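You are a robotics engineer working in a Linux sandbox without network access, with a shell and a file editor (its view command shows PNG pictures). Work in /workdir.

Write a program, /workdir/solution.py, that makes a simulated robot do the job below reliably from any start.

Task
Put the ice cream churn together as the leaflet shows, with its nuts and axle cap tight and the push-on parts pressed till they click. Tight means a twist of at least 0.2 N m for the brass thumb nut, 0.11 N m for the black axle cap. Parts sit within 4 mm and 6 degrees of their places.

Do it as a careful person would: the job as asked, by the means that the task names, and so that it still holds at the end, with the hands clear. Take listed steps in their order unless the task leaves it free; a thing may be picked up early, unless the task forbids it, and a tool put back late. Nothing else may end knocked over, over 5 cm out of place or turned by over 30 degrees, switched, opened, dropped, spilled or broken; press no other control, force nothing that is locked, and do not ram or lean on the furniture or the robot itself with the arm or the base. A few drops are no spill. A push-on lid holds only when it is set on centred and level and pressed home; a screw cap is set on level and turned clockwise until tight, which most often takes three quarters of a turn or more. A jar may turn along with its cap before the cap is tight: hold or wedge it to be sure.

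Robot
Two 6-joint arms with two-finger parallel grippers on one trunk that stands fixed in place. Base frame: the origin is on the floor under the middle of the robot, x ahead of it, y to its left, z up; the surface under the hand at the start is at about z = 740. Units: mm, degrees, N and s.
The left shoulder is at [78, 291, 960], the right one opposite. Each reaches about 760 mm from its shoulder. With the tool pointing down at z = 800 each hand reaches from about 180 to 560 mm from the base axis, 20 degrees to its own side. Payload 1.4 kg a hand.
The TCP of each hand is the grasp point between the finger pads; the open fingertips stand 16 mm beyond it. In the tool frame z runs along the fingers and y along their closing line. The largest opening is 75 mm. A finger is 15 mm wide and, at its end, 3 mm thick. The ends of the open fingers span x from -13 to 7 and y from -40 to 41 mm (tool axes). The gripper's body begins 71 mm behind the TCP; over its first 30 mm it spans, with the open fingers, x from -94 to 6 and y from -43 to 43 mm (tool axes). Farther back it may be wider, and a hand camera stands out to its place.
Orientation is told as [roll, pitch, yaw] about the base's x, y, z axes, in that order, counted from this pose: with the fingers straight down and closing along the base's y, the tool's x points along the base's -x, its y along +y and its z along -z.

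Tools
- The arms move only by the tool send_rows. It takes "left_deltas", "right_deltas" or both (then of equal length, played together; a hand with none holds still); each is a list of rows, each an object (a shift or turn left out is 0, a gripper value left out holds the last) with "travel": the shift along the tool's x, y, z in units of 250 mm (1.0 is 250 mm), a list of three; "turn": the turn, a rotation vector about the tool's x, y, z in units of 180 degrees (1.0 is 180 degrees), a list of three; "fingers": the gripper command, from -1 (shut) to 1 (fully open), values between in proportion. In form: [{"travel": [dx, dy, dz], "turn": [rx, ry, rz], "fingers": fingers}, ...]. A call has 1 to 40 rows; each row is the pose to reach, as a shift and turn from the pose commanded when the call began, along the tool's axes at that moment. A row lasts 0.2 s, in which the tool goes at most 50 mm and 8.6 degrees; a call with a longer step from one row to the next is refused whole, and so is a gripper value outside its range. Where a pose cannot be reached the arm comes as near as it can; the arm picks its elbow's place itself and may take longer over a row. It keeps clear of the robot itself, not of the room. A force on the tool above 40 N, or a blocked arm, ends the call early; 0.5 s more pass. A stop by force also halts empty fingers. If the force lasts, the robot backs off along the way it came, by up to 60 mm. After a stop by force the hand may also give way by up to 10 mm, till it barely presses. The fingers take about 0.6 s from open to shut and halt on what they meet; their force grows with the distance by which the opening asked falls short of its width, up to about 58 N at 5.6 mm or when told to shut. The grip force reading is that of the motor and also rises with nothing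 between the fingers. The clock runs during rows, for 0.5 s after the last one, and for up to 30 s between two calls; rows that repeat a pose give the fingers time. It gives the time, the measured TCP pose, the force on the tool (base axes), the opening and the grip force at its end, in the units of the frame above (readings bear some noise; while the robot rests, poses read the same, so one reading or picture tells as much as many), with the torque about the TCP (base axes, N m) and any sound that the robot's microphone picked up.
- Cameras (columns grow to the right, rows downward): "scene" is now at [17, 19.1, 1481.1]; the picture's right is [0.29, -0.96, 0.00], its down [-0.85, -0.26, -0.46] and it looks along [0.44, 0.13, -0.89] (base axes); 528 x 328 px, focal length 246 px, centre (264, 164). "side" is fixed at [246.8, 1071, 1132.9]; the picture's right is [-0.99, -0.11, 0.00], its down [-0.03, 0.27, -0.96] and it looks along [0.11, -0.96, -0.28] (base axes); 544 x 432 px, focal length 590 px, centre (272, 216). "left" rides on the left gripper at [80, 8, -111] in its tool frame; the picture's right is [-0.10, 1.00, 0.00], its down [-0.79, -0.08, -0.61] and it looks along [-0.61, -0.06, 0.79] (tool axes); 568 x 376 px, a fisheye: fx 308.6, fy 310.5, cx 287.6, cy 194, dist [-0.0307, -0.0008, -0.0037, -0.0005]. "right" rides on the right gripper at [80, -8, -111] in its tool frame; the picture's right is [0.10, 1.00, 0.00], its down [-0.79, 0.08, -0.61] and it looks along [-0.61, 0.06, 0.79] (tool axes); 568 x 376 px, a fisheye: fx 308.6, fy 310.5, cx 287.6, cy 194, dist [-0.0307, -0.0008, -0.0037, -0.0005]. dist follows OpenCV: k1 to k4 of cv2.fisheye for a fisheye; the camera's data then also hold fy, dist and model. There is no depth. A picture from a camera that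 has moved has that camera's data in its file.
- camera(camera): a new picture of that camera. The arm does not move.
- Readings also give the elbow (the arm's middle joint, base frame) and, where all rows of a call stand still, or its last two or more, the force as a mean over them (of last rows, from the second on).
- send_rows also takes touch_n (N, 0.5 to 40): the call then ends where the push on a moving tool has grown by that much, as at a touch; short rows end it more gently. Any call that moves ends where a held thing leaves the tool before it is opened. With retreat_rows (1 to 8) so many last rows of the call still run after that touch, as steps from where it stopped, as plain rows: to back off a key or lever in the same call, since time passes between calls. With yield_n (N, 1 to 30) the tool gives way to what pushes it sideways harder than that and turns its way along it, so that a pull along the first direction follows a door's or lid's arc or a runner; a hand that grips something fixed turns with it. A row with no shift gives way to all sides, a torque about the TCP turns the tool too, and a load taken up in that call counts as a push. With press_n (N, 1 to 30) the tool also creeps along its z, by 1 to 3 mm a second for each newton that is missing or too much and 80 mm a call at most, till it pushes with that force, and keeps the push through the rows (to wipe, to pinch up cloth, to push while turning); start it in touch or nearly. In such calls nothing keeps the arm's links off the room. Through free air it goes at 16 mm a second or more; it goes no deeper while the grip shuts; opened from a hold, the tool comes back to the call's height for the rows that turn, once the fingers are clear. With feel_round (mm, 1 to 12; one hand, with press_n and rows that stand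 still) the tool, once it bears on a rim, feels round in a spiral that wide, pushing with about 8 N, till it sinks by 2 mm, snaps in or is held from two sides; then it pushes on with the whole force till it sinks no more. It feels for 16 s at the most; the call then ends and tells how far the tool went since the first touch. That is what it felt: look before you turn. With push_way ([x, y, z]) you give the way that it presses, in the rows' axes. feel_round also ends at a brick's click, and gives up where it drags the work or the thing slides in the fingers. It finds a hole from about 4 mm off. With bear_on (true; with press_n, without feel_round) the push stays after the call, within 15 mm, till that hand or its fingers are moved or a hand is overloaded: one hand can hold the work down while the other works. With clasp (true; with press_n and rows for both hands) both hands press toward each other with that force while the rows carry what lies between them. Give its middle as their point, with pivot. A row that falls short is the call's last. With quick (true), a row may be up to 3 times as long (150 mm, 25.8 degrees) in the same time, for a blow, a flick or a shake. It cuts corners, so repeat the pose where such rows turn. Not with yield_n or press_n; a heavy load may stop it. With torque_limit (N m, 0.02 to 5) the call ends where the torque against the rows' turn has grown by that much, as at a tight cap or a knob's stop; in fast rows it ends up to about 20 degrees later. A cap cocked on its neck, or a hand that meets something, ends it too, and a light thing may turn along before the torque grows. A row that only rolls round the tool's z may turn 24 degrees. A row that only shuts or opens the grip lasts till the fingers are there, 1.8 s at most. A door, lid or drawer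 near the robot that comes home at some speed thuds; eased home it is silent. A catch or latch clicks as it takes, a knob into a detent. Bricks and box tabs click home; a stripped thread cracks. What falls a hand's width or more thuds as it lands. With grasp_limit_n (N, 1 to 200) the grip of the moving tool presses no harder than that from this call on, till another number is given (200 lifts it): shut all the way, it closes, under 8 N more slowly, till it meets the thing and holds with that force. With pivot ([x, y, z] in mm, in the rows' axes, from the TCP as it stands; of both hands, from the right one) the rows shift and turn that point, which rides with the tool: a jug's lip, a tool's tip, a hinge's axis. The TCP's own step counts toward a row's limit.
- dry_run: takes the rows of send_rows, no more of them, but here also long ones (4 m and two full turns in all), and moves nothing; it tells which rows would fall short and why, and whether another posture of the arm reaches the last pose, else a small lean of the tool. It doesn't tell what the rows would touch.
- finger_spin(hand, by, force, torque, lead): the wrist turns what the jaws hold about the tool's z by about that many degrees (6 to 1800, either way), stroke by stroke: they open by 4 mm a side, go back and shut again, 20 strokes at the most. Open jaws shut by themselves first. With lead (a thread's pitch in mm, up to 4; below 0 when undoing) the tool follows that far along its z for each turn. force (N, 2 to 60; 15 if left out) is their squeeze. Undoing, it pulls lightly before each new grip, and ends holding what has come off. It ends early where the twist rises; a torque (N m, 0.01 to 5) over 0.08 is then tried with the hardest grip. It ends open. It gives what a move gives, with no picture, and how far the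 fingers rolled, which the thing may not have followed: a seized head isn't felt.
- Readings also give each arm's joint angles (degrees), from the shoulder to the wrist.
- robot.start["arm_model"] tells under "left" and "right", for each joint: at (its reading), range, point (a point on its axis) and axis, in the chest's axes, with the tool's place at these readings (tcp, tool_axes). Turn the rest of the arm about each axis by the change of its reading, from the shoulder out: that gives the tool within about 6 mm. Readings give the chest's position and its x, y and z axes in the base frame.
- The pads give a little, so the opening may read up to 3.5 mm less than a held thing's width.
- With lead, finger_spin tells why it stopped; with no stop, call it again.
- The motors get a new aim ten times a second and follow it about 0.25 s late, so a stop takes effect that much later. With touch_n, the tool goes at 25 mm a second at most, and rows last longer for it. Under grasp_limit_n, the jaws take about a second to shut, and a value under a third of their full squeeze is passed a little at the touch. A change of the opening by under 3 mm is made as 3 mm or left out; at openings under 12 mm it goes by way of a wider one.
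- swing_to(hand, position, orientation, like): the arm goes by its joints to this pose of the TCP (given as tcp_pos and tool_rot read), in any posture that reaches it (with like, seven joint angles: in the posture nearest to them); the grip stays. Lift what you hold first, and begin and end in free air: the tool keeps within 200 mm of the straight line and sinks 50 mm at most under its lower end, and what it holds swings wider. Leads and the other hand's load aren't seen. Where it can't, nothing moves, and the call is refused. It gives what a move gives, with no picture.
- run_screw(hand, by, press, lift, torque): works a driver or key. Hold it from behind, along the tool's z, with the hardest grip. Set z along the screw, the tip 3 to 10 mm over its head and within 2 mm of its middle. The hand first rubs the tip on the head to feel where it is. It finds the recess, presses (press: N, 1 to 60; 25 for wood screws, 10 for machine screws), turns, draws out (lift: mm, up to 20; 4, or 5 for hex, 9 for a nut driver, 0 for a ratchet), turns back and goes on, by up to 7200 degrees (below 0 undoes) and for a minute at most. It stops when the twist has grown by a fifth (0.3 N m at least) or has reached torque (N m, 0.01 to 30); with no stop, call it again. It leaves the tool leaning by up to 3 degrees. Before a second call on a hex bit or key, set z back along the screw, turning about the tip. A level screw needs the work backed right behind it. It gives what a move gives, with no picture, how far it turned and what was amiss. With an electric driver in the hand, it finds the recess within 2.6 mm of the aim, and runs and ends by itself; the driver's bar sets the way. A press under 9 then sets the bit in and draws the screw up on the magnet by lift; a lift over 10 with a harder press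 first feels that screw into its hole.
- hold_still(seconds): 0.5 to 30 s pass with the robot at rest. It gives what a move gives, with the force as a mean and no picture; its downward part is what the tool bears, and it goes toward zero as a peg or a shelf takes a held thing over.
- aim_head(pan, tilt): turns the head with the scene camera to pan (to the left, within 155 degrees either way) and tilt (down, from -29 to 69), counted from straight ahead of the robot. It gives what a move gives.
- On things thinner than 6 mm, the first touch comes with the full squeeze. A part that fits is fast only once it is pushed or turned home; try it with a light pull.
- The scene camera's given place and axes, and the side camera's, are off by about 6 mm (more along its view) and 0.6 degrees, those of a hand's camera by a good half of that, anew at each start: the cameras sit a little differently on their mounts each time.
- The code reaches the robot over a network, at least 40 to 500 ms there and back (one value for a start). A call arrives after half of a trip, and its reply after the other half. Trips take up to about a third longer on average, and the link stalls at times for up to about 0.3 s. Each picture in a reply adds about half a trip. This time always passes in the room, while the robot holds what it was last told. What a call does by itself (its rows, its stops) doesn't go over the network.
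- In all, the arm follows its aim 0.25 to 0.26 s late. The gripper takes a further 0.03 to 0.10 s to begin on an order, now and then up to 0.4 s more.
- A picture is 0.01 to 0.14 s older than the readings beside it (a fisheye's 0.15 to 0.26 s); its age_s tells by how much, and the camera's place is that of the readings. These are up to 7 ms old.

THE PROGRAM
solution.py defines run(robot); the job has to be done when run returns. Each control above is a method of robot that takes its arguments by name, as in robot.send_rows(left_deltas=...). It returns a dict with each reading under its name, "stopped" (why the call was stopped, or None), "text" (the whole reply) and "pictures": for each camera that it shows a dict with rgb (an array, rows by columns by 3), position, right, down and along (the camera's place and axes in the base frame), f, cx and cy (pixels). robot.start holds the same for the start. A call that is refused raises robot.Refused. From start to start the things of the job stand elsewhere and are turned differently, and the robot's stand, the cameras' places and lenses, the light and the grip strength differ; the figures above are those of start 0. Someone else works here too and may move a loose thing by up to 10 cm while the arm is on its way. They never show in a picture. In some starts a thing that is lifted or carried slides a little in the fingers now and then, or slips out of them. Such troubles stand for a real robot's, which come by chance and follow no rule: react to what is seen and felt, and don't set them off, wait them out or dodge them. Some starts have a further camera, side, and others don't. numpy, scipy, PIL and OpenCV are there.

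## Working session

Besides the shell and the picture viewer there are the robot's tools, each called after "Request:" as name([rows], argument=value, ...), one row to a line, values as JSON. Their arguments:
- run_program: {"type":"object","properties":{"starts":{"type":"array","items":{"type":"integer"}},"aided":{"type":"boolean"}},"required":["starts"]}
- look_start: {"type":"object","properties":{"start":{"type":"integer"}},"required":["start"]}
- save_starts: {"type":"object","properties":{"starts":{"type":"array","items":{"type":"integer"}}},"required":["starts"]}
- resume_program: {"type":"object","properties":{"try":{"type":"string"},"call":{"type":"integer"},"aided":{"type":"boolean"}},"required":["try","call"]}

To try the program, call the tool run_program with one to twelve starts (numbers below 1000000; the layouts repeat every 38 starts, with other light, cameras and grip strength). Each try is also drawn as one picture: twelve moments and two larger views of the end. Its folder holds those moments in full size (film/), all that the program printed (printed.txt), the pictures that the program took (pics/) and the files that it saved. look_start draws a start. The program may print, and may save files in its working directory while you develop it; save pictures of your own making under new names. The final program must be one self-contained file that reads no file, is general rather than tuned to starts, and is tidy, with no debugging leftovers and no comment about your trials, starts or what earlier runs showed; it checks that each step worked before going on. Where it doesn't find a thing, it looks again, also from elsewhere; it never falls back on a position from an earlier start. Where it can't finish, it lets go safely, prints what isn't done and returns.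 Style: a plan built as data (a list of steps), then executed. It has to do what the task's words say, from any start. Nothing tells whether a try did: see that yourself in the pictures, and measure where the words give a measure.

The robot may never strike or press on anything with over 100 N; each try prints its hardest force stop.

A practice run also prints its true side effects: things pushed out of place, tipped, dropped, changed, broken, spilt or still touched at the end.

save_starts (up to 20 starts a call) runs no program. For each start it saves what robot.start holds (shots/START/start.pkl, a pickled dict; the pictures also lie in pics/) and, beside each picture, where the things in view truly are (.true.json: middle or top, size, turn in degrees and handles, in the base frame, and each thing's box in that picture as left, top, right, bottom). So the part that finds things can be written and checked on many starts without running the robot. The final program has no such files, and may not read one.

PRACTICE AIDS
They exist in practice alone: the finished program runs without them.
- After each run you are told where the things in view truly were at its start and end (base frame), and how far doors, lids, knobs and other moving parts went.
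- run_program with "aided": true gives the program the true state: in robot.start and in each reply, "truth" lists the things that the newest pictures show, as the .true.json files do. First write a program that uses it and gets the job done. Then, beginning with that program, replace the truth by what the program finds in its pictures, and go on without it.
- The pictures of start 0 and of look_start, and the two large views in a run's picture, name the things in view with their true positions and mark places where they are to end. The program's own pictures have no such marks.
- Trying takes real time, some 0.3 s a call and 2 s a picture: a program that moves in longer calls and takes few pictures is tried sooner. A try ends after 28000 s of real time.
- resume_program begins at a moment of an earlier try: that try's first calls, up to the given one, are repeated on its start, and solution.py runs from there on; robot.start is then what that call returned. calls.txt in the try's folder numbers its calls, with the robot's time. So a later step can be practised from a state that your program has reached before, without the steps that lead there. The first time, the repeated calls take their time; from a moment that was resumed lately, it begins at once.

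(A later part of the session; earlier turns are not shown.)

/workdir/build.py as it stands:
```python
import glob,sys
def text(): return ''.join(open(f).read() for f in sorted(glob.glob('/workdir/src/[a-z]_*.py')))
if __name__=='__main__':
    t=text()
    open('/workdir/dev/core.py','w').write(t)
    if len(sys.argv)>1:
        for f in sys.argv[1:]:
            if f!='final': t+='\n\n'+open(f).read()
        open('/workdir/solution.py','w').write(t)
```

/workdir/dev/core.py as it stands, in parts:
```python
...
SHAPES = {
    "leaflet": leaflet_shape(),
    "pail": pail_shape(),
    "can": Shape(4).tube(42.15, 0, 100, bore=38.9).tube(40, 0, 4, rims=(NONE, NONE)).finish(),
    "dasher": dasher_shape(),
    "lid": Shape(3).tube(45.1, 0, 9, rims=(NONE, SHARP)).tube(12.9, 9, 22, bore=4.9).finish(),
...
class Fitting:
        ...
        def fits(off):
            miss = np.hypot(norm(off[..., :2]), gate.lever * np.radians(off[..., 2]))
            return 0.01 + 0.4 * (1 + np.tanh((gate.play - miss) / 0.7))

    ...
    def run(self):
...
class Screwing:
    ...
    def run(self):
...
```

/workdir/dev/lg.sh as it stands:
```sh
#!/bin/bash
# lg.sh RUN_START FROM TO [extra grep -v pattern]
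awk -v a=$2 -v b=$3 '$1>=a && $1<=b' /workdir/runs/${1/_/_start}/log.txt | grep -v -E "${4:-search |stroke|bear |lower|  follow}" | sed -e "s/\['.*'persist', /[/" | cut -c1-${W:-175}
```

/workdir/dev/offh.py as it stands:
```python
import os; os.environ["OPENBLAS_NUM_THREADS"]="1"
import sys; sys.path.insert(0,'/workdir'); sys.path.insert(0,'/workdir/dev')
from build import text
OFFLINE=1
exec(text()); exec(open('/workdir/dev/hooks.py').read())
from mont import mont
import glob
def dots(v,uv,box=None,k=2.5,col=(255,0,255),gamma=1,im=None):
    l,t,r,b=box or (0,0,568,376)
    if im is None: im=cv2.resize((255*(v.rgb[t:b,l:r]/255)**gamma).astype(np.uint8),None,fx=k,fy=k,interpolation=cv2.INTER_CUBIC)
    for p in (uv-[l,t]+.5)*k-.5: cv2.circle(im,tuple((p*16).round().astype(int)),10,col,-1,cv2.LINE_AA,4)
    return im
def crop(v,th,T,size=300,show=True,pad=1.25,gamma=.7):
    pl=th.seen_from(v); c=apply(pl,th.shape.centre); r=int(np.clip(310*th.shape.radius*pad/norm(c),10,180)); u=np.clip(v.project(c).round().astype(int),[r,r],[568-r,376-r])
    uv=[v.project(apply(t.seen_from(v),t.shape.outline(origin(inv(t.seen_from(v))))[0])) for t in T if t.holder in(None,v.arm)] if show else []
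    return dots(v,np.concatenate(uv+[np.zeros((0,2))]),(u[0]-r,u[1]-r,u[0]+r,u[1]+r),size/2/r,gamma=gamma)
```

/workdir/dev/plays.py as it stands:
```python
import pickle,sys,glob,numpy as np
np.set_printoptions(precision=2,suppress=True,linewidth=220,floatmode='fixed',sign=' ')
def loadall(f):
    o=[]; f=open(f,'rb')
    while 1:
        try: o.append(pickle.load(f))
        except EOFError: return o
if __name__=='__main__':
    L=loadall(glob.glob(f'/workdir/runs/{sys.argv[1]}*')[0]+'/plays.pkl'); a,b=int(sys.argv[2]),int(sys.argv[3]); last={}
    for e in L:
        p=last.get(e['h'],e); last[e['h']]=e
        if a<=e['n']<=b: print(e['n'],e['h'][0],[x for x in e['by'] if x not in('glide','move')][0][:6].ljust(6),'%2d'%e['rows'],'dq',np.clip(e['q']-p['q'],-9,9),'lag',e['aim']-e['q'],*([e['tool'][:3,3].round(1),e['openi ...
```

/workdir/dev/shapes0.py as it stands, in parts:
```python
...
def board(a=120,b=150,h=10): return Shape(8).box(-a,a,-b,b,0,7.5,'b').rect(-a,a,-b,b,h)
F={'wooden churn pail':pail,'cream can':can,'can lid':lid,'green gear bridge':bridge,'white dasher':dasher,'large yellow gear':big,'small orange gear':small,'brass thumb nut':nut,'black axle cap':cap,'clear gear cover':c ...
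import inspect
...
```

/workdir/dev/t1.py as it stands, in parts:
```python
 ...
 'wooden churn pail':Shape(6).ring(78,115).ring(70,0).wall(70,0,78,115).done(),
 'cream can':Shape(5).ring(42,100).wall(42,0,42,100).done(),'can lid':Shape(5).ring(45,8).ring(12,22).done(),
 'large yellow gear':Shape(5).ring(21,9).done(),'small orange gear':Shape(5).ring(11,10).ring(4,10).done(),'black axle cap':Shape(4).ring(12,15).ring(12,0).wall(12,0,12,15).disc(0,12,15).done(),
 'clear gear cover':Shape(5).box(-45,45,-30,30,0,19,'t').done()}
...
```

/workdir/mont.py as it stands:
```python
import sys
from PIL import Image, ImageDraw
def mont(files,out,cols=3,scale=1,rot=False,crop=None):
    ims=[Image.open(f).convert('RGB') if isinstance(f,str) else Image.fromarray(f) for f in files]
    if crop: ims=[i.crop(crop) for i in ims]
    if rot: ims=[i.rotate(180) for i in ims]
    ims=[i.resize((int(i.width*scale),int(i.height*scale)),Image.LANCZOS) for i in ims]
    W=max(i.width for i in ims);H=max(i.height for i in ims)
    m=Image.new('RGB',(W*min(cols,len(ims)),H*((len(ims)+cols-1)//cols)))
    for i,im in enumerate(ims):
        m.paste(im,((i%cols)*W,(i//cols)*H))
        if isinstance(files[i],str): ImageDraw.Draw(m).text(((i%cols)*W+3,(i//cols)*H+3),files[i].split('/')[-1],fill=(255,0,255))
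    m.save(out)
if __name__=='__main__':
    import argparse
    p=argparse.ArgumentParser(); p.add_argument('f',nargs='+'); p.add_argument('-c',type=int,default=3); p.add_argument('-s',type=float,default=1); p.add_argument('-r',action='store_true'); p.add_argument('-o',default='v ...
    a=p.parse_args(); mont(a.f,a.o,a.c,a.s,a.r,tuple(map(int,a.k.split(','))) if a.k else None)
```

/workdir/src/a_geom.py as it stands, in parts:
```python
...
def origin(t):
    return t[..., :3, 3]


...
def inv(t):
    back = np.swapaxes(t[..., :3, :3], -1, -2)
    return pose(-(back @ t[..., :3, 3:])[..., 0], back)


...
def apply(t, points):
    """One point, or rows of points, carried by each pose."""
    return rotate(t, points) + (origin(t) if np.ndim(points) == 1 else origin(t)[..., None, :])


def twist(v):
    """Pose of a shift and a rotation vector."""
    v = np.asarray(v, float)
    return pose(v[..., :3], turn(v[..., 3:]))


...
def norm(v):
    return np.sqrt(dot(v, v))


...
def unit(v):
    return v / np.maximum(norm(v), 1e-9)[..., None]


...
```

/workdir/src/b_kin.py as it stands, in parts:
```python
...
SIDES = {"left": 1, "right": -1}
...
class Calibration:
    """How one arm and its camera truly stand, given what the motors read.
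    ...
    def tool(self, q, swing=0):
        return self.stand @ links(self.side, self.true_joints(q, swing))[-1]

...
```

```bash
cd /workdir && head -27 runs/032_start27/log.txt | tail -13 | cut -c1-120; dev/lg.sh 032_27 330 520 | grep -v -E 'release None|recover|churn 0|^ *[0-9]+ +[0-9]+ ==' | head -40; echo; grep -n -B4 '!! trouble' runs/032_start4/log.txt | grep -v search | cut -c1-170 | head -14
```

```text
  50    88    pail (561.6 -55.1 814.6 y12 t0.1 m0.51) T(561 -55 815 y-168 t0)
  50    88    bridge (374.6 285.3 779.5 y-92 t0.3 m0.53) T(374 284 780 y-92 t0)
  50    88    large gear (419.1 -204.1 759.7 y2 t0.9 m0.24) T(419 -203 762 y-155 t0)
  50    88    crank (551.7 -271.6 759.4 y-99 t0.1 m0.51) T(551 -271 760 y-8 t0)
  50    88    nut (329.3 -250.2 748.0 y-3 t1.7 m0.54) T(330 -249 747 y158 t0)
  50    88    nut (586.9 -457.7 742.7 y10 t19.5 m0.45) T(584 -454 750 y99 t25)
  50    88    small gear (368.6 -394.4 753.2 y27 t0.1 m0.27) T(369 -393 753 y-40 t0)
  50    88    grip (607.4 -300.3 758.6 y-79 t82.9 m0.46) T(610 -298 760 y-172 t88)
  50    88    lid (467.0 281.7 759.3 y0 t0.2 m0.63) T(466 281 759 y-92 t0)
  50    88    can (568.1 338.1 797.8 y-2 t0.3 m0.49) T(567 337 798 y-92 t0)
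  50    88    dasher (757.5 242.1 809.5 y66 t0.3 m0.46) T(756 241 809 y66 t0)
  50    88    cap (454.3 -409.0 755.4 y-9 t12.4 m0.60) T(454 -407 756 y177 t0)
  50    88    cover (463.6 -337.4 756.1 y-98 t1.0 m0.34) T(463 -336 757 y-98 t0)
 334   709 !! trouble the fingers did not get to the nut ['persist', 'carry_out', 'fetch', 'pick', 'take_hold']
 344   726  plan right cost 3.3 hold (0, 0, 9) tilt 25 direct
 350   739  inspect nut (329.5 -249.9 749.2 y-12 t0.8 m0.43) T(330 -249 747 y158 t0)
 350   739  plan right cost 3.3 hold (0, 0, 9) tilt 25 direct
 358   761 !! trouble the fingers did not get to the nut ['persist', 'carry_out', 'fetch', 'pick', 'take_hold']
 368   778  plan right cost 3.3 hold (0, 0, 9) tilt 25 direct
 374   790  inspect nut (329.4 -250.0 749.1 y8 t1.3 m0.54) T(330 -249 747 y158 t0)
 374   790  plan right cost 3.2 hold (0, 0, 9) tilt 25 direct
 382   814 !! trouble the fingers did not get to the nut ['persist', 'carry_out', 'fetch', 'pick', 'take_hold']
 392   830  plan right cost 3.4 hold (0, 0, 9) tilt 25 direct
 398   841  inspect nut (329.9 -249.9 748.8 y-1 t1.0 m0.39) T(330 -249 747 y158 t0)
 398   841  plan right cost 3.4 hold (0, 0, 9) tilt 25 direct
 406   867 !! trouble the fingers did not get to the nut ['persist', 'carry_out', 'fetch', 'pick', 'take_hold']
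 416   881  plan right cost 3.4 hold (0, 0, 9) tilt 25 direct
 422   892  inspect nut (328.8 -251.0 750.1 y-1 t0.6 m0.47) T(330 -249 747 y158 t0)
 422   892  plan right cost 3.3 hold (0, 0, 9) tilt 25 direct
 429   912 !! trouble the fingers did not get to the nut ['persist', 'carry_out', 'fetch', 'pick', 'take_hold']
 439   928  plan right cost 3.3 hold (0, 0, 9) tilt 25 direct
 446   944  inspect nut (329.4 -250.0 749.3 y5 t1.6 m0.44) T(330 -249 747 y158 t0)
 446   944  plan right cost 3.3 hold (0, 0, 9) tilt 25 direct
 453   966 !! trouble the fingers did not get to the nut ['persist', 'carry_out', 'fetch', 'pick', 'take_hold']
 453   966 !! trouble the nut could not be fitted ['_run_module_as_main', '_run_code', '<module>', 'run', 'run', 'persist']
 457   975 END cpu 58

34-  78   158  plan left cost 3.0 hold (0, 40.5, 91) tilt 30 direct
36-  84   170  inspect can (623.3 487.9 798.9 y-1 t0.1 m0.56) T(624 487 798 y-92 t0)
37-  84   170  plan left cost 3.0 hold (0, 40.5, 91) tilt 30 direct
38:  91   180 !! trouble the fingers did not get to the can ['persist', 'carry_out', 'fetch', 'pick', 'take_hold']
--
261- 869  1643  plan right cost 3.3 hold (0, 0, 7.6) tilt 25 relay [ 435.  -411.5  740. ]
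263- 877  1662  inspect crank (538.5 -21.3 762.1 y-68 t0.3 m0.51) T(539 -19 760 y22 t0)
264- 877  1662  plan right cost 3.3 hold (0, 0, 7.6) tilt 25 relay [ 435.  -411.5  740. ]
265: 880  1667 !! trouble the crank has moved ['persist', 'carry_out', 'fetch', 'pick', 'take_hold']
--
331-1113  2099  inspect grip (648.9 -11.2 757.0 y-50 t79.6 m0.61) T(-107 -421 12 y-110 t88)
--
345-1190  2239  inspect grip (648.9 -11.2 757.0 y-50 t79.6 m0.61) T(-107 -421 12 y-110 t88)
--
```

```bash
cd /workdir && for s in 34 37; do echo "== $s"; grep -E -B3 '!! trouble' runs/032_start$s/log.txt | grep -v -E 'search|^--' | sed -e "s/\['.*'persist', /[/" | cut -c1-160 | uniq | head -32; done
```

```text
== 34
 705  1294  plan right cost 1.8 hold (0, 0, 12) tilt 15 direct
 712  1308  hold cover (457.3 -329.1 757.9 y-83 t0.6 m0.48) T(456 -328 758 y-83 t0) lock 0.48 off [ 0.52 -0.14  0.04] 59.7
 714  1312       said ['stopped in row 5 (right hand): the held thing left the tool; the commanded pose is now the measured one']
 715  1312 !! trouble the right arm was stopped: stopped in row 5 (right hand): the held thing left the tool; the commanded pose is now the measured one ['fetch
 835  1534  inspect cap (523.0 -335.6 753.3 y-6 t178.3 m0.54) T(522 -335 756 y-83 t0)
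 835  1534  plan none None
 835  1534 !! trouble no hand can take the cap to its place ['carry_out', 'fetch']
 874  1607  inspect cap (538.4 -332.2 760.3 y-7 t0.9 m0.46) T(522 -335 756 y-83 t0)
 874  1607  plan right cost 2.1 hold (0, 0, 8) tilt 15 direct
 877  1610 !! trouble the cap has moved ['persist', 'carry_out', 'fetch', 'pick', 'take_hold']
1035  1913  inspect grip (748.8 -244.0 757.2 y-114 t82.8 m0.33) T(734 -247 751 y-114 t89)
1035  1913  plan right cost 4.9 hold (0, 0, 20) tilt 35 direct
1042  1930 !! trouble the fingers did not get to the grip ['persist', 'carry_out', 'fetch', 'pick', 'take_hold']
1058  1963  inspect grip (749.5 -244.4 755.1 y-116 t89.3 m0.34) T(734 -247 751 y-114 t89)
1058  1963  plan right cost 5.6 hold (0, 0, 20) tilt 40 direct
1066  1981 !! trouble the fingers did not get to the grip ['persist', 'carry_out', 'fetch', 'pick', 'take_hold']
1082  2012  inspect grip (749.7 -244.3 758.4 y-117 t88.8 m0.40) T(734 -247 751 y-114 t89)
1082  2012  plan right cost 5.2 hold (0, 0, 20) tilt 40 direct
1089  2026 !! trouble the fingers did not get to the grip ['persist', 'carry_out', 'fetch', 'pick', 'take_hold']
1105  2055  inspect grip (746.0 -243.7 757.5 y-117 t88.6 m0.31) T(734 -247 751 y-114 t89)
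1105  2055  plan right cost 5.2 hold (0, 0, 20) tilt 40 direct
1112  2071 !! trouble the fingers did not get to the grip ['persist', 'carry_out', 'fetch', 'pick', 'take_hold']
1130  2106  inspect grip (749.6 -246.3 759.9 y67 t95.3 m0.24) T(734 -247 751 y-114 t89)
1130  2106  plan right cost 6.8 hold (0, 0, 20) tilt 130 relay [ 388.1  -531.93  751.99]
1139  2134 !! trouble the fingers did not get to the grip ['persist', 'carry_out', 'fetch', 'pick', 'take_hold']
== 37
 684  1331  inspect small gear (377.7 -116.2 754.2 y17 t179.7 m0.31) T(374 -117 753 y-92 t0)
 684  1331  plan none None
 684  1331 !! trouble no hand can take the small gear to its place ['carry_out', 'fetch']
 725  1420  inspect small gear (376.5 -118.3 752.4 y23 t166.7 m0.32) T(374 -117 753 y-92 t0)
 725  1420  plan none None
 725  1420 !! trouble no hand can take the small gear to its place ['carry_out', 'fetch']
 776  1522  inspect small gear (375.4 -117.6 753.0 y12 t176.7 m0.41) T(374 -117 753 y-92 t0)
 776  1522  plan none None
 776  1522 !! trouble no hand can take the small gear to its place ['carry_out', 'fetch']
1040  2045  plan right cost 2.7 hold (0, 0, 7.6) tilt 10 direct
1046  2053       said ['the right forearm leant on something, up to 48 N', 'stops so far: 1', 'stopped in row 6 (right hand): the arm was blocked; the commanded
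1047  2054       said ['stops so far: 1']
1047  2054 !! trouble the right arm was stopped: stopped in row 6 (right hand): the arm was blocked; the commanded pose is now the measured one ['seek_out', 'lo
1307  2548       said ['stops so far: 1']
1308  2551       said ['stops so far: 1']
1309  2553       said ['stops so far: 1']
1309  2553 !! trouble the fingers did not get to the grip ['persist', 'carry_out', 'fetch', 'pick', 'take_hold']
1342  2614       said ['stops so far: 1']
1343  2618       said ['stops so far: 1']
1344  2621       said ['stops so far: 1']
1344  2621 !! trouble the fingers did not get to the grip ['persist', 'carry_out', 'fetch', 'pick', 'take_hold']
1366  2660       said ['stops so far: 1']
1367  2664       said ['stops so far: 1']
1368  2667       said ['stops so far: 1']
1368  2667 !! trouble the fingers did not get to the grip ['persist', 'carry_out', 'fetch', 'pick', 'take_hold']
1391  2716       said ['stops so far: 1']
1392  2720       said ['stops so far: 1']
1393  2722       said ['stops so far: 1']
1393  2722 !! trouble the fingers did not get to the grip ['persist', 'carry_out', 'fetch', 'pick', 'take_hold']
```

```bash
cd /workdir && dev/lg.sh 032_34 712 900 'stroke|bear |lower|  follow|plan none|release None' | cut -c1-150 | head -70; python3 dev/plays.py 032_start34 864 877 v
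```

```text
 712  1308  hold cover (457.3 -329.1 757.9 y-83 t0.6 m0.48) T(456 -328 758 y-83 t0) lock 0.48 off [ 0.52 -0.14  0.04] 59.7
 714  1312       said ['stopped in row 5 (right hand): the held thing left the tool; the commanded pose is now the measured one']
 715  1312 !! trouble the right arm was stopped: stopped in row 5 (right hand): the held thing left the tool; the commanded pose is now the measured o
 715  1312  recover
 715  1312  release cover (458.5 -329.1 789.8 y-82 t0.7 m0.51) T(457 -329 757 y-82 t0)
 725  1329  churn 0.38 pail (384.3 1.3 814.8 y65 t0.2 m0.53) T(383 1 815 y-115 t0) large gear (399.1 35.3 896.5 y-9 t0.1 m0.26) T(398 35 896 y12 t0)
 725  1329 == 8 cover cpu 65
 725  1329  plan right cost 1.8 hold (0, 0, 12) tilt 15 direct
 731  1343    search cover 0.32 [ 458. -330.  758.] 1
 731  1343  inspect cover (458.0 -330.0 758.1 y-82 t0.1 m0.44) T(457 -329 757 y-82 t0)
 731  1343  plan right cost 1.8 hold (0, 0, 12) tilt 15 direct
 735  1351  hold cover (458.1 -330.2 758.0 y-82 t0.0 m0.47) T(456 -330 758 y-82 t0) lock 0.48 off [-0.14  1.2  -2.5 ] 59.7
 737  1353  picked [-0.4  0.2 -2.7 -0.4 -0.5  0. ] far -0.3 m 0.52
 737  1353 == fit cover cpu 66
 740  1361  approach cover (394.6 21.4 934.8 y64 t1.3 m0.35) T(394 20 934 y64 t1) drift [ 0.2 -0.6 -0.2  0.1  0.   0. ] q [ 44.  37.  61.  64.  83. -2
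 750  1379   poke aim [0.1 0.2 0. ] got [ 0.2  0.6 -3.   0. ] tilt 0.7 m 0.39/0.47 T(392 21 889 y65 t0)
 754  1385       said ['heard: snap']
 754  1385  release cover (391.8 22.5 885.1 y65 t1.1 m0.39) T(392 21 888 y65 t0)
 764  1404  churn 0.31 pail (384.1 1.1 815.1 y65 t0.2 m0.47) T(383 1 815 y-115 t0) cover (392.7 21.9 888.4 y65 t0.5 m0.39) T(392 21 888 y65 t0)
 764  1404 == 9 crank cpu 69
 764  1404  plan right cost 2.7 hold (0, 0, 7.6) tilt 10 direct
 770  1414    search crank 0.29 [ 363. -296.  762.] 1
 770  1414  inspect crank (363.3 -295.8 761.1 y-81 t0.3 m0.41) T(363 -295 760 y9 t0)
 770  1414  plan right cost 2.7 hold (0, 0, 7.6) tilt 10 direct
 777  1426  hold crank (363.4 -295.7 761.1 y-81 t0.2 m0.40) T(363 -295 761 y8 t0) lock 0.35 off [-0.47 -0.55 -0.32] 26.9
 779  1428  picked [-0.3 -0.1 -0.1  0.3  0.3  0.4] far -1.0 m 0.21
 779  1428 == fit crank cpu 70
 781  1432  approach crank (425.9 21.3 943.7 y-26 t1.5 m0.39) T(425 21 943 y65 t1) drift [ 0.8 -0.1 -0.6  0.  -0.1  0.1] q [  54.   41.   57.   76.   
 790  1451   poke aim [-0.2 -0.   0. ] got [ -0.7   0.8 -10.9  -0.1] tilt 1.9 m 0.42/0.45 T(423 22 912 y65 t1)
 793  1456       said ['heard: snap']
 793  1456  release crank (422.3 22.7 907.8 y-25 t1.6 m0.42) T(423 22 910 y65 t1)
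 803  1470  churn 0.39 pail (383.8 0.5 815.0 y65 t0.3 m0.45) T(383 1 815 y-115 t0) crank (424.7 21.8 910.7 y-26 t0.6 m0.48) T(424 22 910 y65 t2)
 803  1470 == 10 cap cpu 74
 803  1470  plan right cost 2.0 hold (0, 0, 8) tilt 15 direct
 810  1487    search cap 0.25 [ 523. -335.  757.] 1
 810  1487    search cap 0.26 [ 523. -336.  753.] 3
 810  1487  inspect cap (523.5 -335.6 753.0 y0 t179.0 m0.59) T(522 -335 756 y-83 t0)
 817  1501    search cap 0.28 [ 523. -335.  754.] 1
 817  1501  inspect cap (523.2 -335.6 753.2 y0 t179.8 m0.56) T(522 -335 756 y-83 t0)
 823  1510    search cap 0.34 [ 523. -336.  754.] 1
 823  1510  inspect cap (523.5 -335.7 753.4 y-17 t178.9 m0.62) T(522 -335 756 y-83 t0)
 829  1523    search cap 0.42 [ 523. -336.  754.] 1
 829  1523  inspect cap (523.5 -335.5 753.7 y-6 t179.5 m0.58) T(522 -335 756 y-83 t0)
 835  1534    search cap 0.32 [ 522. -335.  754.] 1
 835  1534  inspect cap (523.0 -335.6 753.3 y-6 t178.3 m0.54) T(522 -335 756 y-83 t0)
 835  1534 !! trouble no hand can take the cap to its place ['carry_out', 'fetch']
 835  1534  recover
 843  1549  churn 0.37 pail (384.2 1.0 815.0 y65 t0.3 m0.49) T(383 1 815 y-115 t0) crank (425.2 21.8 911.1 y-26 t1.0 m0.49) T(424 22 910 y65 t2)
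 843  1549 == 10 cap cpu 84
 850  1565    search cap 0.27 [ 523. -336.  753.] 1
 850  1565  inspect cap (523.2 -335.4 753.3 y4 t179.1 m0.42) T(522 -335 756 y-83 t0)
 856  1574    search cap 0.34 [ 528. -333.  755.] 1
 856  1574  inspect cap (528.3 -333.2 754.7 y-10 t179.4 m0.45) T(522 -335 756 y-83 t0)
 862  1585    search cap 0.30 [ 531. -334.  757.] 1
 862  1585  inspect cap (531.4 -333.2 756.6 y-4 t179.9 m0.46) T(522 -335 756 y-83 t0)
 868  1594    search cap 0.20 [ 530. -334.  757.] 1
 868  1594    search cap 0.21 [ 531. -334.  757.] 3
 868  1594  inspect cap (531.0 -334.0 755.7 y14 t179.6 m0.34) T(522 -335 756 y-83 t0)
 874  1607    search cap 0.25 [ 538. -332.  758.] 1
 874  1607    search cap 0.24 [ 538. -332.  762.] 3
 874  1607  inspect cap (538.4 -332.2 760.3 y-7 t0.9 m0.46) T(522 -335 756 y-83 t0)
 874  1607  plan right cost 2.1 hold (0, 0, 8) tilt 15 direct
 877  1610 !! trouble the cap has moved ['persist', 'carry_out', 'fetch', 'pick', 'take_hold']
 877  1610  recover
 887  1624  churn 0.38 pail (383.9 1.4 814.8 y65 t0.3 m0.47) T(383 1 815 y-115 t0) crank (425.1 22.3 910.6 y-26 t1.2 m0.55) T(424 22 910 y65 t2)
 887  1624 == 10 cap cpu 95
 887  1624  plan right cost 2.1 hold (0, 0, 8) tilt 15 direct
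 893  1637    search cap 0.33 [ 523. -335.  757.] 1
 893  1637  inspect cap (523.2 -335.6 756.6 y-20 t0.6 m0.62) T(522 -335 756 y-83 t0)
 893  1637  plan right cost 2.1 hold (0, 0, 8) tilt 15 direct
865 r lead   11 dq [ 9.00 -3.59  9.00 -0.67  9.00  9.00] lag [ 0.22 -0.99  0.71 -0.21  0.46  0.58] [ 537.80 -328.30  787.70] 74.8
867 r lead    7 dq [-8.78  1.76 -6.46  3.53 -9.00 -9.00] lag [-0.13  0.23  0.61 -0.23 -0.38 -0.39] [ 543.00 -357.10  800.80] 74.8
869 r lead   16 dq [ 9.00 -2.18  8.47  4.30  8.37 -9.00] lag [ 0.12 -0.95  0.58  0.19  0.31 -0.93] [ 536.20 -340.90  787.00] 74.8
871 r lead   18 dq [-2.31  9.00 -9.00  1.00  5.77  9.00] lag [-0.23  0.16  0.55 -0.38  0.26  0.62] [ 568.80 -311.50  792.30] 74.8
873 r lead    8 dq [-5.21  1.51 -0.25  3.51 -9.00 -9.00] lag [-0.16  0.09  0.25 -0.14 -0.39 -0.24] [ 547.40 -332.20  785.90] 74.8
875 r open    2 dq [-0.14 -0.17  0.10 -0.19 -0.25  0.06] lag [-0.03  0.26  0.15  0.06 -0.14 -0.30] [ 548.30 -332.60  786.80] 39.8
876 r lead    6 dq [ 2.06 -9.00  9.00 -9.00  6.39 -2.49] lag [ 0.21 -1.11  0.53 -0.50  0.25 -0.18] [ 524.30 -336.40  799.20] 39.8
```

```bash
cd /workdir && cat > dev/ve.py <<'E'
"""per-view angular error of inspect fits against truth"""
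from offh import *
from plays import loadall
W={'can':'cream can','lid':'can lid','large gear':'yellow gear','small gear':'orange gear','crank':'green crank'}
def rows(run,a=0,b=9999,by=('inspect',)):
    for f in loadall(f'/workdir/runs/{run.replace("_","_start")}/fits.pkl'):
        if f['by'] in by and a<=f['views'][-1]['n']<=b:
            t=[t for t in f['things'] if t['fit']][0]; m=apply(t['pose'],SHAPES[t['kind']].centre)
            T=[np.array(x['centre']) for v in f['views'] for x in v['truth'] or [] if x['name'].endswith(W.get(t['kind'],t['kind']))]
            if not T: continue
            T=min(T,key=lambda c:norm(c-m))
            for v in f['views']:
                c=Calibration(SIDES[v['h']],*v['cal']); cam=c.tool(v['q'],v['swing'])@c.mount@twist(v['nudge'])
                yield v,t,m,T,cam
if __name__=='__main__':
    for v,t,m,T,cam in rows(sys.argv[1],int(sys.argv[2]),int(sys.argv[3])):
        a,b=apply(inv(cam),m),apply(inv(cam),T)
        print(v['n'],t['kind'],'m%.2f'%t['match'],'err',(m-T).round(1),'ang',np.degrees(unit(a)-unit(b))[:2].round(1),'d %.0f'%norm(b),'way',unit(origin(cam)-T).round(1),'q',v['q'].round(),'nudge',v['nudge'].round(1))
E
cd dev; python3 ve.py 032_34 843 900 | cut -c1-200; python3 ve.py 032_34 1020 1140 | cut -c1-200
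```

```text
846 cap m0.42 err [ 1.20 -0.40 -2.70] ang [ 0.50 -0.60] d 161 way [ 0.10  0.70  0.70] q [ -4.00  47.00  79.00  47.00 107.00  91.00] nudge [ 0.00 -0.30 -0.30  0.00 -0.00  0.00]
848 cap m0.42 err [ 1.20 -0.40 -2.70] ang [-0.50 -0.40] d 154 way [-0.40 -0.40  0.80] q [ -5.00  53.00  70.00  45.00  81.00 -40.00] nudge [-0.20  0.10 -0.20 -0.00 -0.00 -0.00]
850 cap m0.42 err [ 1.20 -0.40 -2.70] ang [-0.00  0.00] d 160 way [-0.40  0.10  0.90] q [  3.00  63.00  51.00  60.00  94.00 -12.00] nudge [-0.20 -0.20 -0.10  0.00 -0.00 -0.00]
852 cap m0.45 err [ 6.30  1.80 -1.30] ang [-2.00  0.90] d 160 way [-0.10 -0.70  0.80] q [ -6.00  63.00  52.00  71.00  71.00 -74.00] nudge [-0.20  0.00  0.00  0.00 -0.00 -0.00]
854 cap m0.45 err [ 6.30  1.80 -1.30] ang [ 0.60  1.60] d 181 way [-0.40  0.50  0.80] q [   9.00   59.00   58.00   55.00  105.00    2.00] nudge [ 0.10 -0.00  0.00  0.00  0.00  0.00]
856 cap m0.45 err [ 6.30  1.80 -1.30] ang [ 0.10  1.60] d 170 way [-0.50 -0.10  0.90] q [ -3.00  64.00  53.00  68.00  89.00 -16.00] nudge [ 0.00 -0.00 -0.20  0.00 -0.00  0.00]
858 cap m0.46 err [ 9.40  1.80  0.60] ang [-2.80  1.10] d 178 way [ 0.10 -0.60  0.80] q [ -8.00  64.00  44.00  74.00  67.00 -80.00] nudge [-0.30 -0.10 -0.10  0.00 -0.00 -0.00]
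860 cap m0.46 err [ 9.40  1.80  0.60] ang [-3.20  0.10] d 166 way [ 0.20  0.20  1.00] q [ 15.00  67.00  53.00  65.00 110.00 -74.00] nudge [-0.20  0.20  0.10 -0.00 -0.00 -0.00]
862 cap m0.46 err [ 9.40  1.80  0.60] ang [-0.40  3.30] d 150 way [-0.40 -0.10  0.90] q [ -3.00  69.00  44.00  67.00  88.00 -16.00] nudge [ 0.10 -0.30 -0.30  0.10  0.00  0.00]
864 cap m0.34 err [ 9.00  1.00 -0.30] ang [-1.40  2.20] d 162 way [-0.20 -0.60  0.80] q [-13.00  67.00  41.00  62.00  65.00 -33.00] nudge [-0.20 -0.30 -0.10  0.00 -0.00 -0.00]
866 cap m0.34 err [ 9.00  1.00 -0.30] ang [ 1.40  2.60] d 158 way [-0.40  0.40  0.80] q [ -1.00  63.00  52.00  61.00 102.00  21.00] nudge [ 0.60  0.40 -0.10 -0.10  0.10  0.00]
868 cap m0.34 err [ 9.00  1.00 -0.30] ang [ 0.30  2.60] d 168 way [-0.40 -0.20  0.90] q [-10.00  65.00  46.00  65.00  81.00  -3.00] nudge [-0.30 -0.10 -0.30  0.00 -0.00 -0.00]
870 cap m0.46 err [ 16.40   2.80   4.30] ang [-5.40  1.70] d 169 way [ 0.20 -0.50  0.80] q [  0.00  63.00  54.00  69.00  90.00 -90.00] nudge [-0.00 -0.10  0.00  0.00 -0.00  0.00]
872 cap m0.46 err [ 16.40   2.80   4.30] ang [ 2.80  5.10] d 158 way [-0.20  0.40  0.90] q [-2.00 73.00 32.00 70.00 95.00 23.00] nudge [ 0.50 -0.10 -0.10  0.00  0.10  0.00]
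874 cap m0.46 err [ 16.40   2.80   4.30] ang [ 0.40  6.20] d 151 way [-0.40 -0.20  0.90] q [ -7.00  74.00  31.00  73.00  79.00 -12.00] nudge [-0.40 -0.00 -0.10  0.00 -0.10 -0.00]
889 cap m0.62 err [ 1.20 -0.60  0.60] ang [-0.30 -0.20] d 168 way [ 0.20 -0.40  0.90] q [  2.00  51.00  70.00  44.00  86.00 -78.00] nudge [-0.40 -0.00 -0.10  0.00 -0.00 -0.00]
891 cap m0.62 err [ 1.20 -0.60  0.60] ang [ 0.10  0.40] d 166 way [-0.50  0.50  0.70] q [-3.00 37.00 97.00 19.00 98.00 37.00] nudge [ 0.10 -0.70 -0.30  0.10  0.00  0.00]
893 cap m0.62 err [ 1.20 -0.60  0.60] ang [-0.40  0.30] d 154 way [-0.50 -0.20  0.80] q [ -4.00  45.00  81.00  30.00  86.00 -22.00] nudge [-0.40  0.10 -0.20 -0.00 -0.00 -0.00]
1031 grip m0.33 err [ 14.80   3.00   6.20] ang [ 3.60 -1.40] d 235 way [-0.30  0.10  0.90] q [ -6.00  66.00  37.00  53.00  80.00 101.00] nudge [-0.00 -0.30 -0.20  0.10 -0.00 -0.00]
1033 grip m0.33 err [ 14.80   3.00   6.20] ang [-1.00  3.30] d 188 way [-0.80 -0.40  0.40] q [ -0.00  68.00  46.00  25.00  71.00 -17.00] nudge [-0.40  0.20 -0.10 -0.00 -0.10 -0.00]
1035 grip m0.33 err [ 14.80   3.00   6.20] ang [ 4.60  1.50] d 178 way [-0.70  0.20  0.70] q [-4.00 72.00 38.00 35.00 83.00 60.00] nudge [-0.20 -0.20 -0.00  0.00 -0.00 -0.00]
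1054 grip m0.34 err [ 15.50   2.60   4.10] ang [ 1.70  3.00] d 160 way [-0.90 -0.00  0.40] q [-0.00 69.00 47.00 16.00 84.00 20.00] nudge [-0.30  0.00  0.20 -0.00 -0.10 -0.00]
1056 grip m0.34 err [ 15.50   2.60   4.10] ang [ 4.10 -2.10] d 197 way [-0.30  0.20  1.00] q [ -6.00  76.00  37.00  26.00  63.00 105.00] nudge [-0.10 -0.20 -0.10  0.00 -0.00 -0.00]
1058 grip m0.34 err [ 15.50   2.60   4.10] ang [ 3.80  1.50] d 204 way [-0.60  0.30  0.80] q [  0.00  72.00  25.00  45.00  94.00  56.00] nudge [ 0.00 -0.10 -0.10  0.00 -0.00  0.00]
1078 grip m0.40 err [ 15.70   2.70   7.40] ang [-0.10  4.70] d 153 way [-0.80 -0.30  0.50] q [  0.00  76.00  32.00  24.00  91.00   5.00] nudge [-0.10 -0.00  0.00 -0.00 -0.00 -0.00]
1080 grip m0.40 err [ 15.70   2.70   7.40] ang [ 4.30 -2.10] d 210 way [-0.20  0.10  1.00] q [ -6.00  70.00  36.00  41.00  81.00 103.00] nudge [ 0.20  0.20 -0.10 -0.00  0.00  0.00]
1082 grip m0.40 err [ 15.70   2.70   7.40] ang [ 3.60  2.50] d 210 way [-0.70  0.40  0.60] q [  4.00  67.00  37.00  36.00  96.00  47.00] nudge [ 0.10 -0.20 -0.20  0.10  0.00  0.00]
1101 grip m0.31 err [ 12.00   3.30   6.50] ang [-2.00  2.60] d 201 way [-0.70 -0.50  0.50] q [  1.00  70.00  42.00  25.00  91.00 -30.00] nudge [-0.10 -0.30 -0.00  0.10 -0.00 -0.00]
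1103 grip m0.31 err [ 12.00   3.30   6.50] ang [ 3.60  0.90] d 205 way [-0.70  0.40  0.60] q [  3.00  54.00  71.00   9.00  96.00  61.00] nudge [-0.10 -0.00 -0.00  0.00 -0.00 -0.00]
1105 grip m0.31 err [ 12.00   3.30   6.50] ang [ 4.70 -0.60] d 169 way [-0.50  0.30  0.80] q [-4.00 71.00 45.00 21.00 80.00 79.00] nudge [ 0.30 -0.10 -0.30  0.00  0.10  0.00]
1125 grip m0.24 err [ 15.60   0.70   8.90] ang [-4.10  4.20] d 145 way [-0.80 -0.50  0.40] q [  3.00  74.00  37.00  26.00  67.00 -38.00] nudge [-0.20  0.10 -0.10 -0.00 -0.00 -0.00]
1128 grip m0.24 err [ 15.60   0.70   8.90] ang [ 5.30 -1.40] d 187 way [-0.30  0.10  0.90] q [ -6.00  71.00  38.00  43.00  79.00 104.00] nudge [-0.10 -0.20 -0.00  0.00 -0.00 -0.00]
1130 grip m0.24 err [ 15.60   0.70   8.90] ang [ 4.40  2.40] d 197 way [-0.60  0.30  0.70] q [  1.00  66.00  42.00  37.00  96.00  63.00] nudge [-0.10 -0.00  0.00 -0.00 -0.00 -0.00]
```

```bash
cd /workdir/dev && cat > t30.py <<'E'
from ve import *
for s in (0,4,8,12,15,19,24,27,34,37):
    R={}
    for v,t,m,T,cam in rows(f'032_{s}'): R.setdefault(tuple(m),[]).append((v,t,m-T))
    out=[]
    for L in R.values():
        q=np.array([v['q'] for v,_,_ in L])
        if q[:,1].max()>58 and len(out)<7: out.append('%2d %4d %s %-10s err %s q2 %s q3 %s'%(s,L[-1][0]['n'],L[0][0]['h'][0],L[0][1]['kind'],L[0][2].round(),q[:,1].round(),q[:,2].round()))
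    print('\n'.join(out))
E
python3 t30.py | sed 's/\.00//g' | cut -c1-120
```

```text
 4  107 l can        err [-1  1  0] q2 [ 51  61  51] q3 [ 57  39  47]
 4  165 l dasher     err [-1  2  2] q2 [ 62  67  59] q3 [ 50  40  61]
 4  242 l lid        err [-1  1  1] q2 [ 64  62  57] q3 [ 50  51  57]
 4  351 l nut        err [ 1 -0  2] q2 [ 66  65  69] q3 [ 45  46  41]
 4  532 l nut        err [ 0 -0  2] q2 [ 59  59  58] q3 [ 55  56  57]
 4  755 l large gear err [ 0  0 -0] q2 [ 66  63  65] q3 [ 34  43  48]
 4  809 r cover      err [-1 -2  3] q2 [ 38  46  62] q3 [ 99  73  45]
 8   93 l can        err [ 5  0  1] q2 [ 63  57  59] q3 [ 43  60  44]
 8  186 l dasher     err [ 0  1  2] q2 [ 63  55  47] q3 [ 38  42  59]
 8  566 l nut        err [-5  3  2] q2 [ 65  56  66] q3 [ 42  66  40]
 8  864 r crank      err [-0 -2  2] q2 [ 65  49  47] q3 [ 52  72  80]
 8 1032 r grip       err [-1 -3  3] q2 [ 67  62  66] q3 [ 47  56  52]
12  135 l dasher     err [ 1  3  1] q2 [ 45  58  57] q3 [ 76  46  47]
12  808 r cover      err [ 3  0  0] q2 [ 60  39  50] q3 [ 45  88  68]
12  892 r cap        err [ 3  0  0] q2 [ 56  61  58] q3 [ 62  54  59]
12 1031 r grip       err [ 3  1  1] q2 [ 53  65  52] q3 [ 76  54  70]
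15   88 l can        err [ 2 -0  0] q2 [ 50  67  49] q3 [ 59  29  67]
15   94 l can        err [ 3  0  0] q2 [ 63  62  59] q3 [ 32  45  52]
15  100 l can        err [ 2  0  1] q2 [ 55  59  55] q3 [ 42  57  56]
15  106 l can        err [ 2  0  1] q2 [ 53  59  50] q3 [ 54  46  66]
15  112 l can        err [ 2  0  1] q2 [ 45  63  52] q3 [ 64  37  61]
15  132 l can        err [ 7  1  3] q2 [ 64  54  55] q3 [ 34  47  56]
15  184 l dasher     err [ 2  1  2] q2 [ 64  51  49] q3 [ 39  60  57]
19  136 l dasher     err [ 2 -0  1] q2 [ 66  48  60] q3 [ 30  62  38]
19  819 r lid        err [-0 -1  2] q2 [ 58  66  46] q3 [ 50  44  74]

27  142 l dasher     err [ 1  2  2] q2 [ 67  68  68] q3 [ 31  41  32]
34  142 l dasher     err [ 1  1  3] q2 [ 54  63  54] q3 [ 54  37  51]
34  850 r cap        err [ 1 -0 -3] q2 [ 47  53  63] q3 [ 79  70  51]
34  856 r cap        err [ 6  2 -1] q2 [ 63  59  64] q3 [ 52  58  53]
34  862 r cap        err [ 9  2  1] q2 [ 64  67  69] q3 [ 44  53  44]
34  868 r cap        err [ 9  1 -0] q2 [ 67  63  65] q3 [ 41  52  46]
34  874 r cap        err [ 16   3   4] q2 [ 63  73  74] q3 [ 54  32  31]
34 1035 r grip       err [ 15   3   6] q2 [ 66  68  72] q3 [ 37  46  38]
37   88 l can        err [ 1  0  1] q2 [ 56  58  61] q3 [ 34  39  34]
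37  141 l dasher     err [ 1  0  2] q2 [ 49  64  55] q3 [ 61  35  52]
37  196 l lid        err [ 2  1  1] q2 [ 49  50  61] q3 [ 71  76  48]
37  658 l small gear err [ 1  1  1] q2 [ 43  55  59] q3 [ 98  62  60]
37 1021 r crank      err [ 19   8   5] q2 [ 71  65  70] q3 [ 42  43  42]
37 1302 r grip       err [ 14   9   7] q2 [ 70  65  66] q3 [ 42  51  49]
37 1337 r grip       err [ 21  14   8] q2 [ 76  65  71] q3 [ 30  51  31]
```

View /workdir/runs/032_start37/film.png

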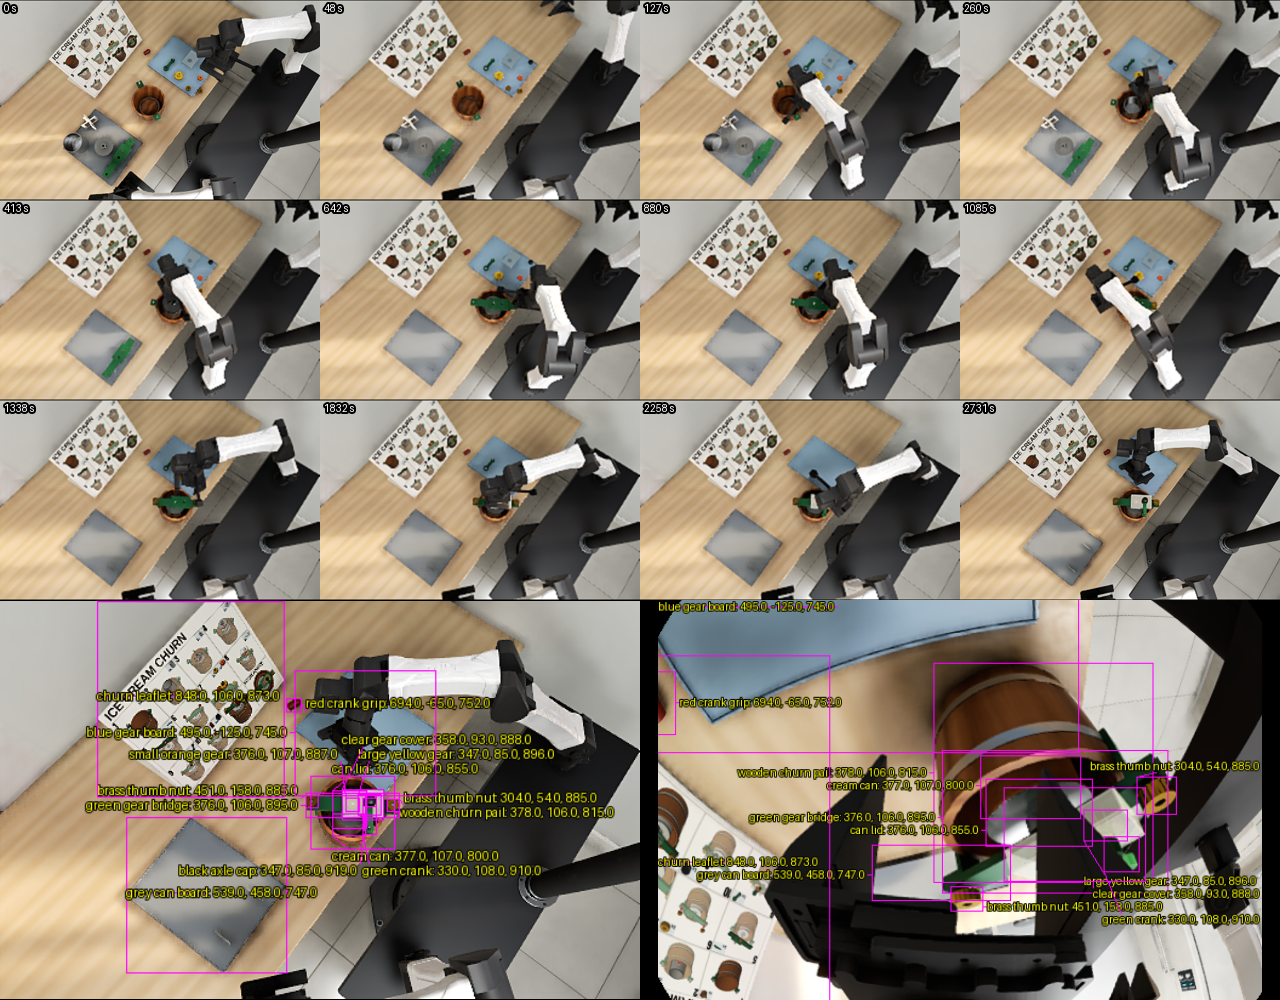

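```bash
cd /workdir && python3 dev/plays.py 032_start37 1012 1050 v | cut -c1-150; python3 - <<'E'
import sys; sys.path.insert(0,'/workdir/dev')
from plays import *
for e in loadall('/workdir/runs/032_start37/plays.pkl'):
    if e['n'] in (1016,1018,1020,1043,1045,1046,1047): print(e['n'],e['q'].round(),e['force'],e['moment'], [l for l in e['text'].split('\n') if 'right' in l and ('joint' in l or 'elbow' in l)])
E
```

```text
1012 r lead   12 dq [-9.00 -5.00 -9.00  9.00 -9.00  9.00] lag [-0.16 -0.25 -1.01  0.69 -0.39  0.49] [ 307.50 -212.90  997.00] 74.6
1014 r lead   15 dq [-9.00  9.00 -9.00  9.00 -3.80  9.00] lag [-0.16  0.67 -0.61  0.57 -0.29  0.46] [ 357.20 -239.50 1030.10] 74.6
1016 r lead   15 dq [ 1.28  9.00 -9.00 -9.00 -9.00  9.00] lag [ 0.10  0.98 -0.83 -0.36 -0.81  0.47] [ 567.30 -109.40  821.10] 74.6
1018 r lead   11 dq [ 9.00 -5.56  1.21 -8.31  9.00 -9.00] lag [ 0.22 -1.47  0.50 -1.07  0.36 -0.47] [566.30 -79.00 804.20] 74.6
1020 r lead   11 dq [-9.00  5.15 -1.32  7.59 -9.00  9.00] lag [-0.16  1.57 -0.80  1.10 -0.75  0.49] [ 570.80 -108.10  825.30] 74.6
1022 r open    2 dq [-0.02  0.57  0.07  0.52 -0.46  0.38] lag [-0.13  1.01 -0.87  0.58 -0.29  0.11] [ 568.00 -107.80  821.40] 44.4
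1024 r lead   35 dq [ 9.00 -1.23 -2.94 -4.43  9.00 -9.00] lag [ 0.59  1.93 -2.10  1.23 -0.34  0.02] [564.10 -42.80 798.80] 44.4
1026 r lead    6 dq [ 0.32  3.76 -1.10 -2.64  0.26 -0.31] lag [ 0.17  0.59  0.27 -0.80  0.17 -0.16] [567.50 -38.70 771.00] 44.4
1027 r lead   12 dq [-0.04  0.00  0.11 -0.33  0.29  0.08] lag [ 0.16 -1.22  1.33 -0.47  0.61  0.05] [568.80 -39.30 770.90] 44.5
1028 r lead    4 dq [-0.04 -0.09  0.18 -0.10 -0.01 -0.04] lag [ 0.16 -1.31  1.33 -0.45  0.60  0.17] [568.80 -39.70 770.90] 44.4
1029 r lead    8 dq [ 0.08 -0.69  1.35  0.07 -0.22  0.05] lag [ 0.04 -0.80  0.16  0.09 -0.33  0.08] [564.70 -41.00 770.60] 44.5
1030 r shut    6 dq [-0.02 -0.05 -0.01 -0.01 -0.31  0.01] lag [ 0.05 -0.75  0.17  0.10 -0.02  0.07] [564.50 -40.40 770.70] 26.4
1032 r lead    4 dq [-0.17 -0.55 -2.79  3.91  0.05 -0.06] lag [-0.02 -1.55 -0.28  0.23 -0.34 -0.20] [562.80 -40.00 787.60] 26.4
1034 r lead   39 dq [-9.00 -9.00  9.00 -3.60 -9.00  9.00] lag [-0.01  0.91  0.08  0.91 -0.53  0.20] [ 436.30 -468.20  776.30] 26.4
1036 r lead    7 dq [-0.62  1.74  0.68 -3.24 -0.69 -0.48] lag [-0.01  0.53  1.42 -1.34 -0.16  0.06] [ 438.00 -472.00  758.70] 26.5
1037 r bear    4 dq [ 0.04  0.08 -0.11  0.07  0.09  0.04] lag [-0.01  1.19  0.26 -1.01  0.64  0.02] [ 438.10 -472.00  758.50] 26.5
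1038 r relax   3 dq [ 0.08 -0.05 -0.17  0.31 -0.04  0.08] lag [-0.05  0.09 -0.05 -0.03  0.01 -0.03] [ 438.40 -471.40  759.80] 26.5
1039 r open    2 dq [-0.04 -0.07  0.14 -0.03  0.10 -0.04] lag [-0.01  0.16 -0.20  0.01 -0.09  0.02] [ 437.70 -471.70  759.80] 38.4
1040 r lead    6 dq [ 0.26 -2.35 -2.92  5.63 -0.16  0.14] lag [-0.01 -1.53  0.65 -0.30 -0.37  0.21] [ 438.90 -472.30  791.10] 38.4
1041 r open    2 dq [-0.13 -0.54  0.11 -0.09 -0.22 -0.01] lag [ 0.11 -1.00  0.55 -0.21 -0.16  0.21] [ 440.00 -473.30  794.30] 75.0
1042 r lead    8 dq [-9.00 -9.00  9.00 -9.00 -9.00 -5.44] lag [-0.30 -1.09  1.17 -1.26 -0.70 -0.06] [ 426.20 -485.90  801.00] 75.0
1044 r lead    9 dq [ 9.00  3.30 -7.57  9.00  9.00  9.00] lag [ 0.23  0.70 -0.65  0.91  0.26  0.37] [ 433.10 -458.30  789.30] 75.0
1047 r lead    7 dq [-9.00  9.00 -9.00  9.00 -9.00 -9.00] lag [ 0.01  0.03 -0.02 -0.09  0.07  0.01] [ 420.50 -478.40  792.60] 75.0
1048 r relax   2 dq [ 0.09 -0.05 -0.01  0.06  0.00 -0.01] lag [-0.10 -0.02 -0.07  0.08 -0.12  0.12] [ 420.80 -477.80  793.10] 75.0
1049 r lead    4 dq [ 0.26 -1.17 -0.74  2.34 -0.07  0.20] lag [-0.02 -0.95 -0.50  0.20 -0.56  0.16] [ 419.90 -477.20  804.80] 75.0
1050 r lead   18 dq [ 9.00 -9.00  9.00 -9.00  9.00  9.00] lag [ 0.10 -0.30  0.23 -0.62  0.47  0.24] [ 294.10   23.20  920.30] 75.0
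1016 [  7.00  71.00  42.00  68.00  56.00  92.00] [-6.2, -0.3, 0.5] [-0.03, 0.0, 0.02] ['right_joint angles: [7.1, 70.4, 0.0, 41.9, 67.5, 55.7, 92.5]', 'right_elbow: [327.0, -267.0, 1048.9]', "right joints allow a turn about the tool's z of: [20.0, -20.0]"]
1018 [  25.00   65.00   43.00   59.00  105.00   77.00] [1.5, 1.4, -0.9] [0.03, 0.0, -0.03] ['right_joint angles: [25.0, 64.9, 0.0, 43.0, 59.2, 104.6, 77.1]', 'right_elbow: [295.0, -191.1, 1072.0]', "right joints allow a turn about the tool's z of: [40.0, -20.0]"]
1020 [  7.00  70.00  42.00  67.00  55.00  92.00] [-0.5, -1.1, 0.6] [-0.03, -0.04, 0.05] ['right_joint angles: [6.9, 70.1, 0.0, 41.5, 66.9, 55.4, 92.5]', 'right_elbow: [325.9, -268.1, 1049.9]', "right joints allow a turn about the tool's z of: [20.0, -20.0]"]
1047 [-41.00  47.00  87.00  47.00  72.00  45.00] [0.1, -0.6, -0.9] [0.0, 0.0, 0.01] ['right_joint angles: [-41.0, 46.6, 0.0, 87.5, 46.5, 71.6, 45.3]', 'right_elbow: [220.0, -439.0, 1141.0]']
```

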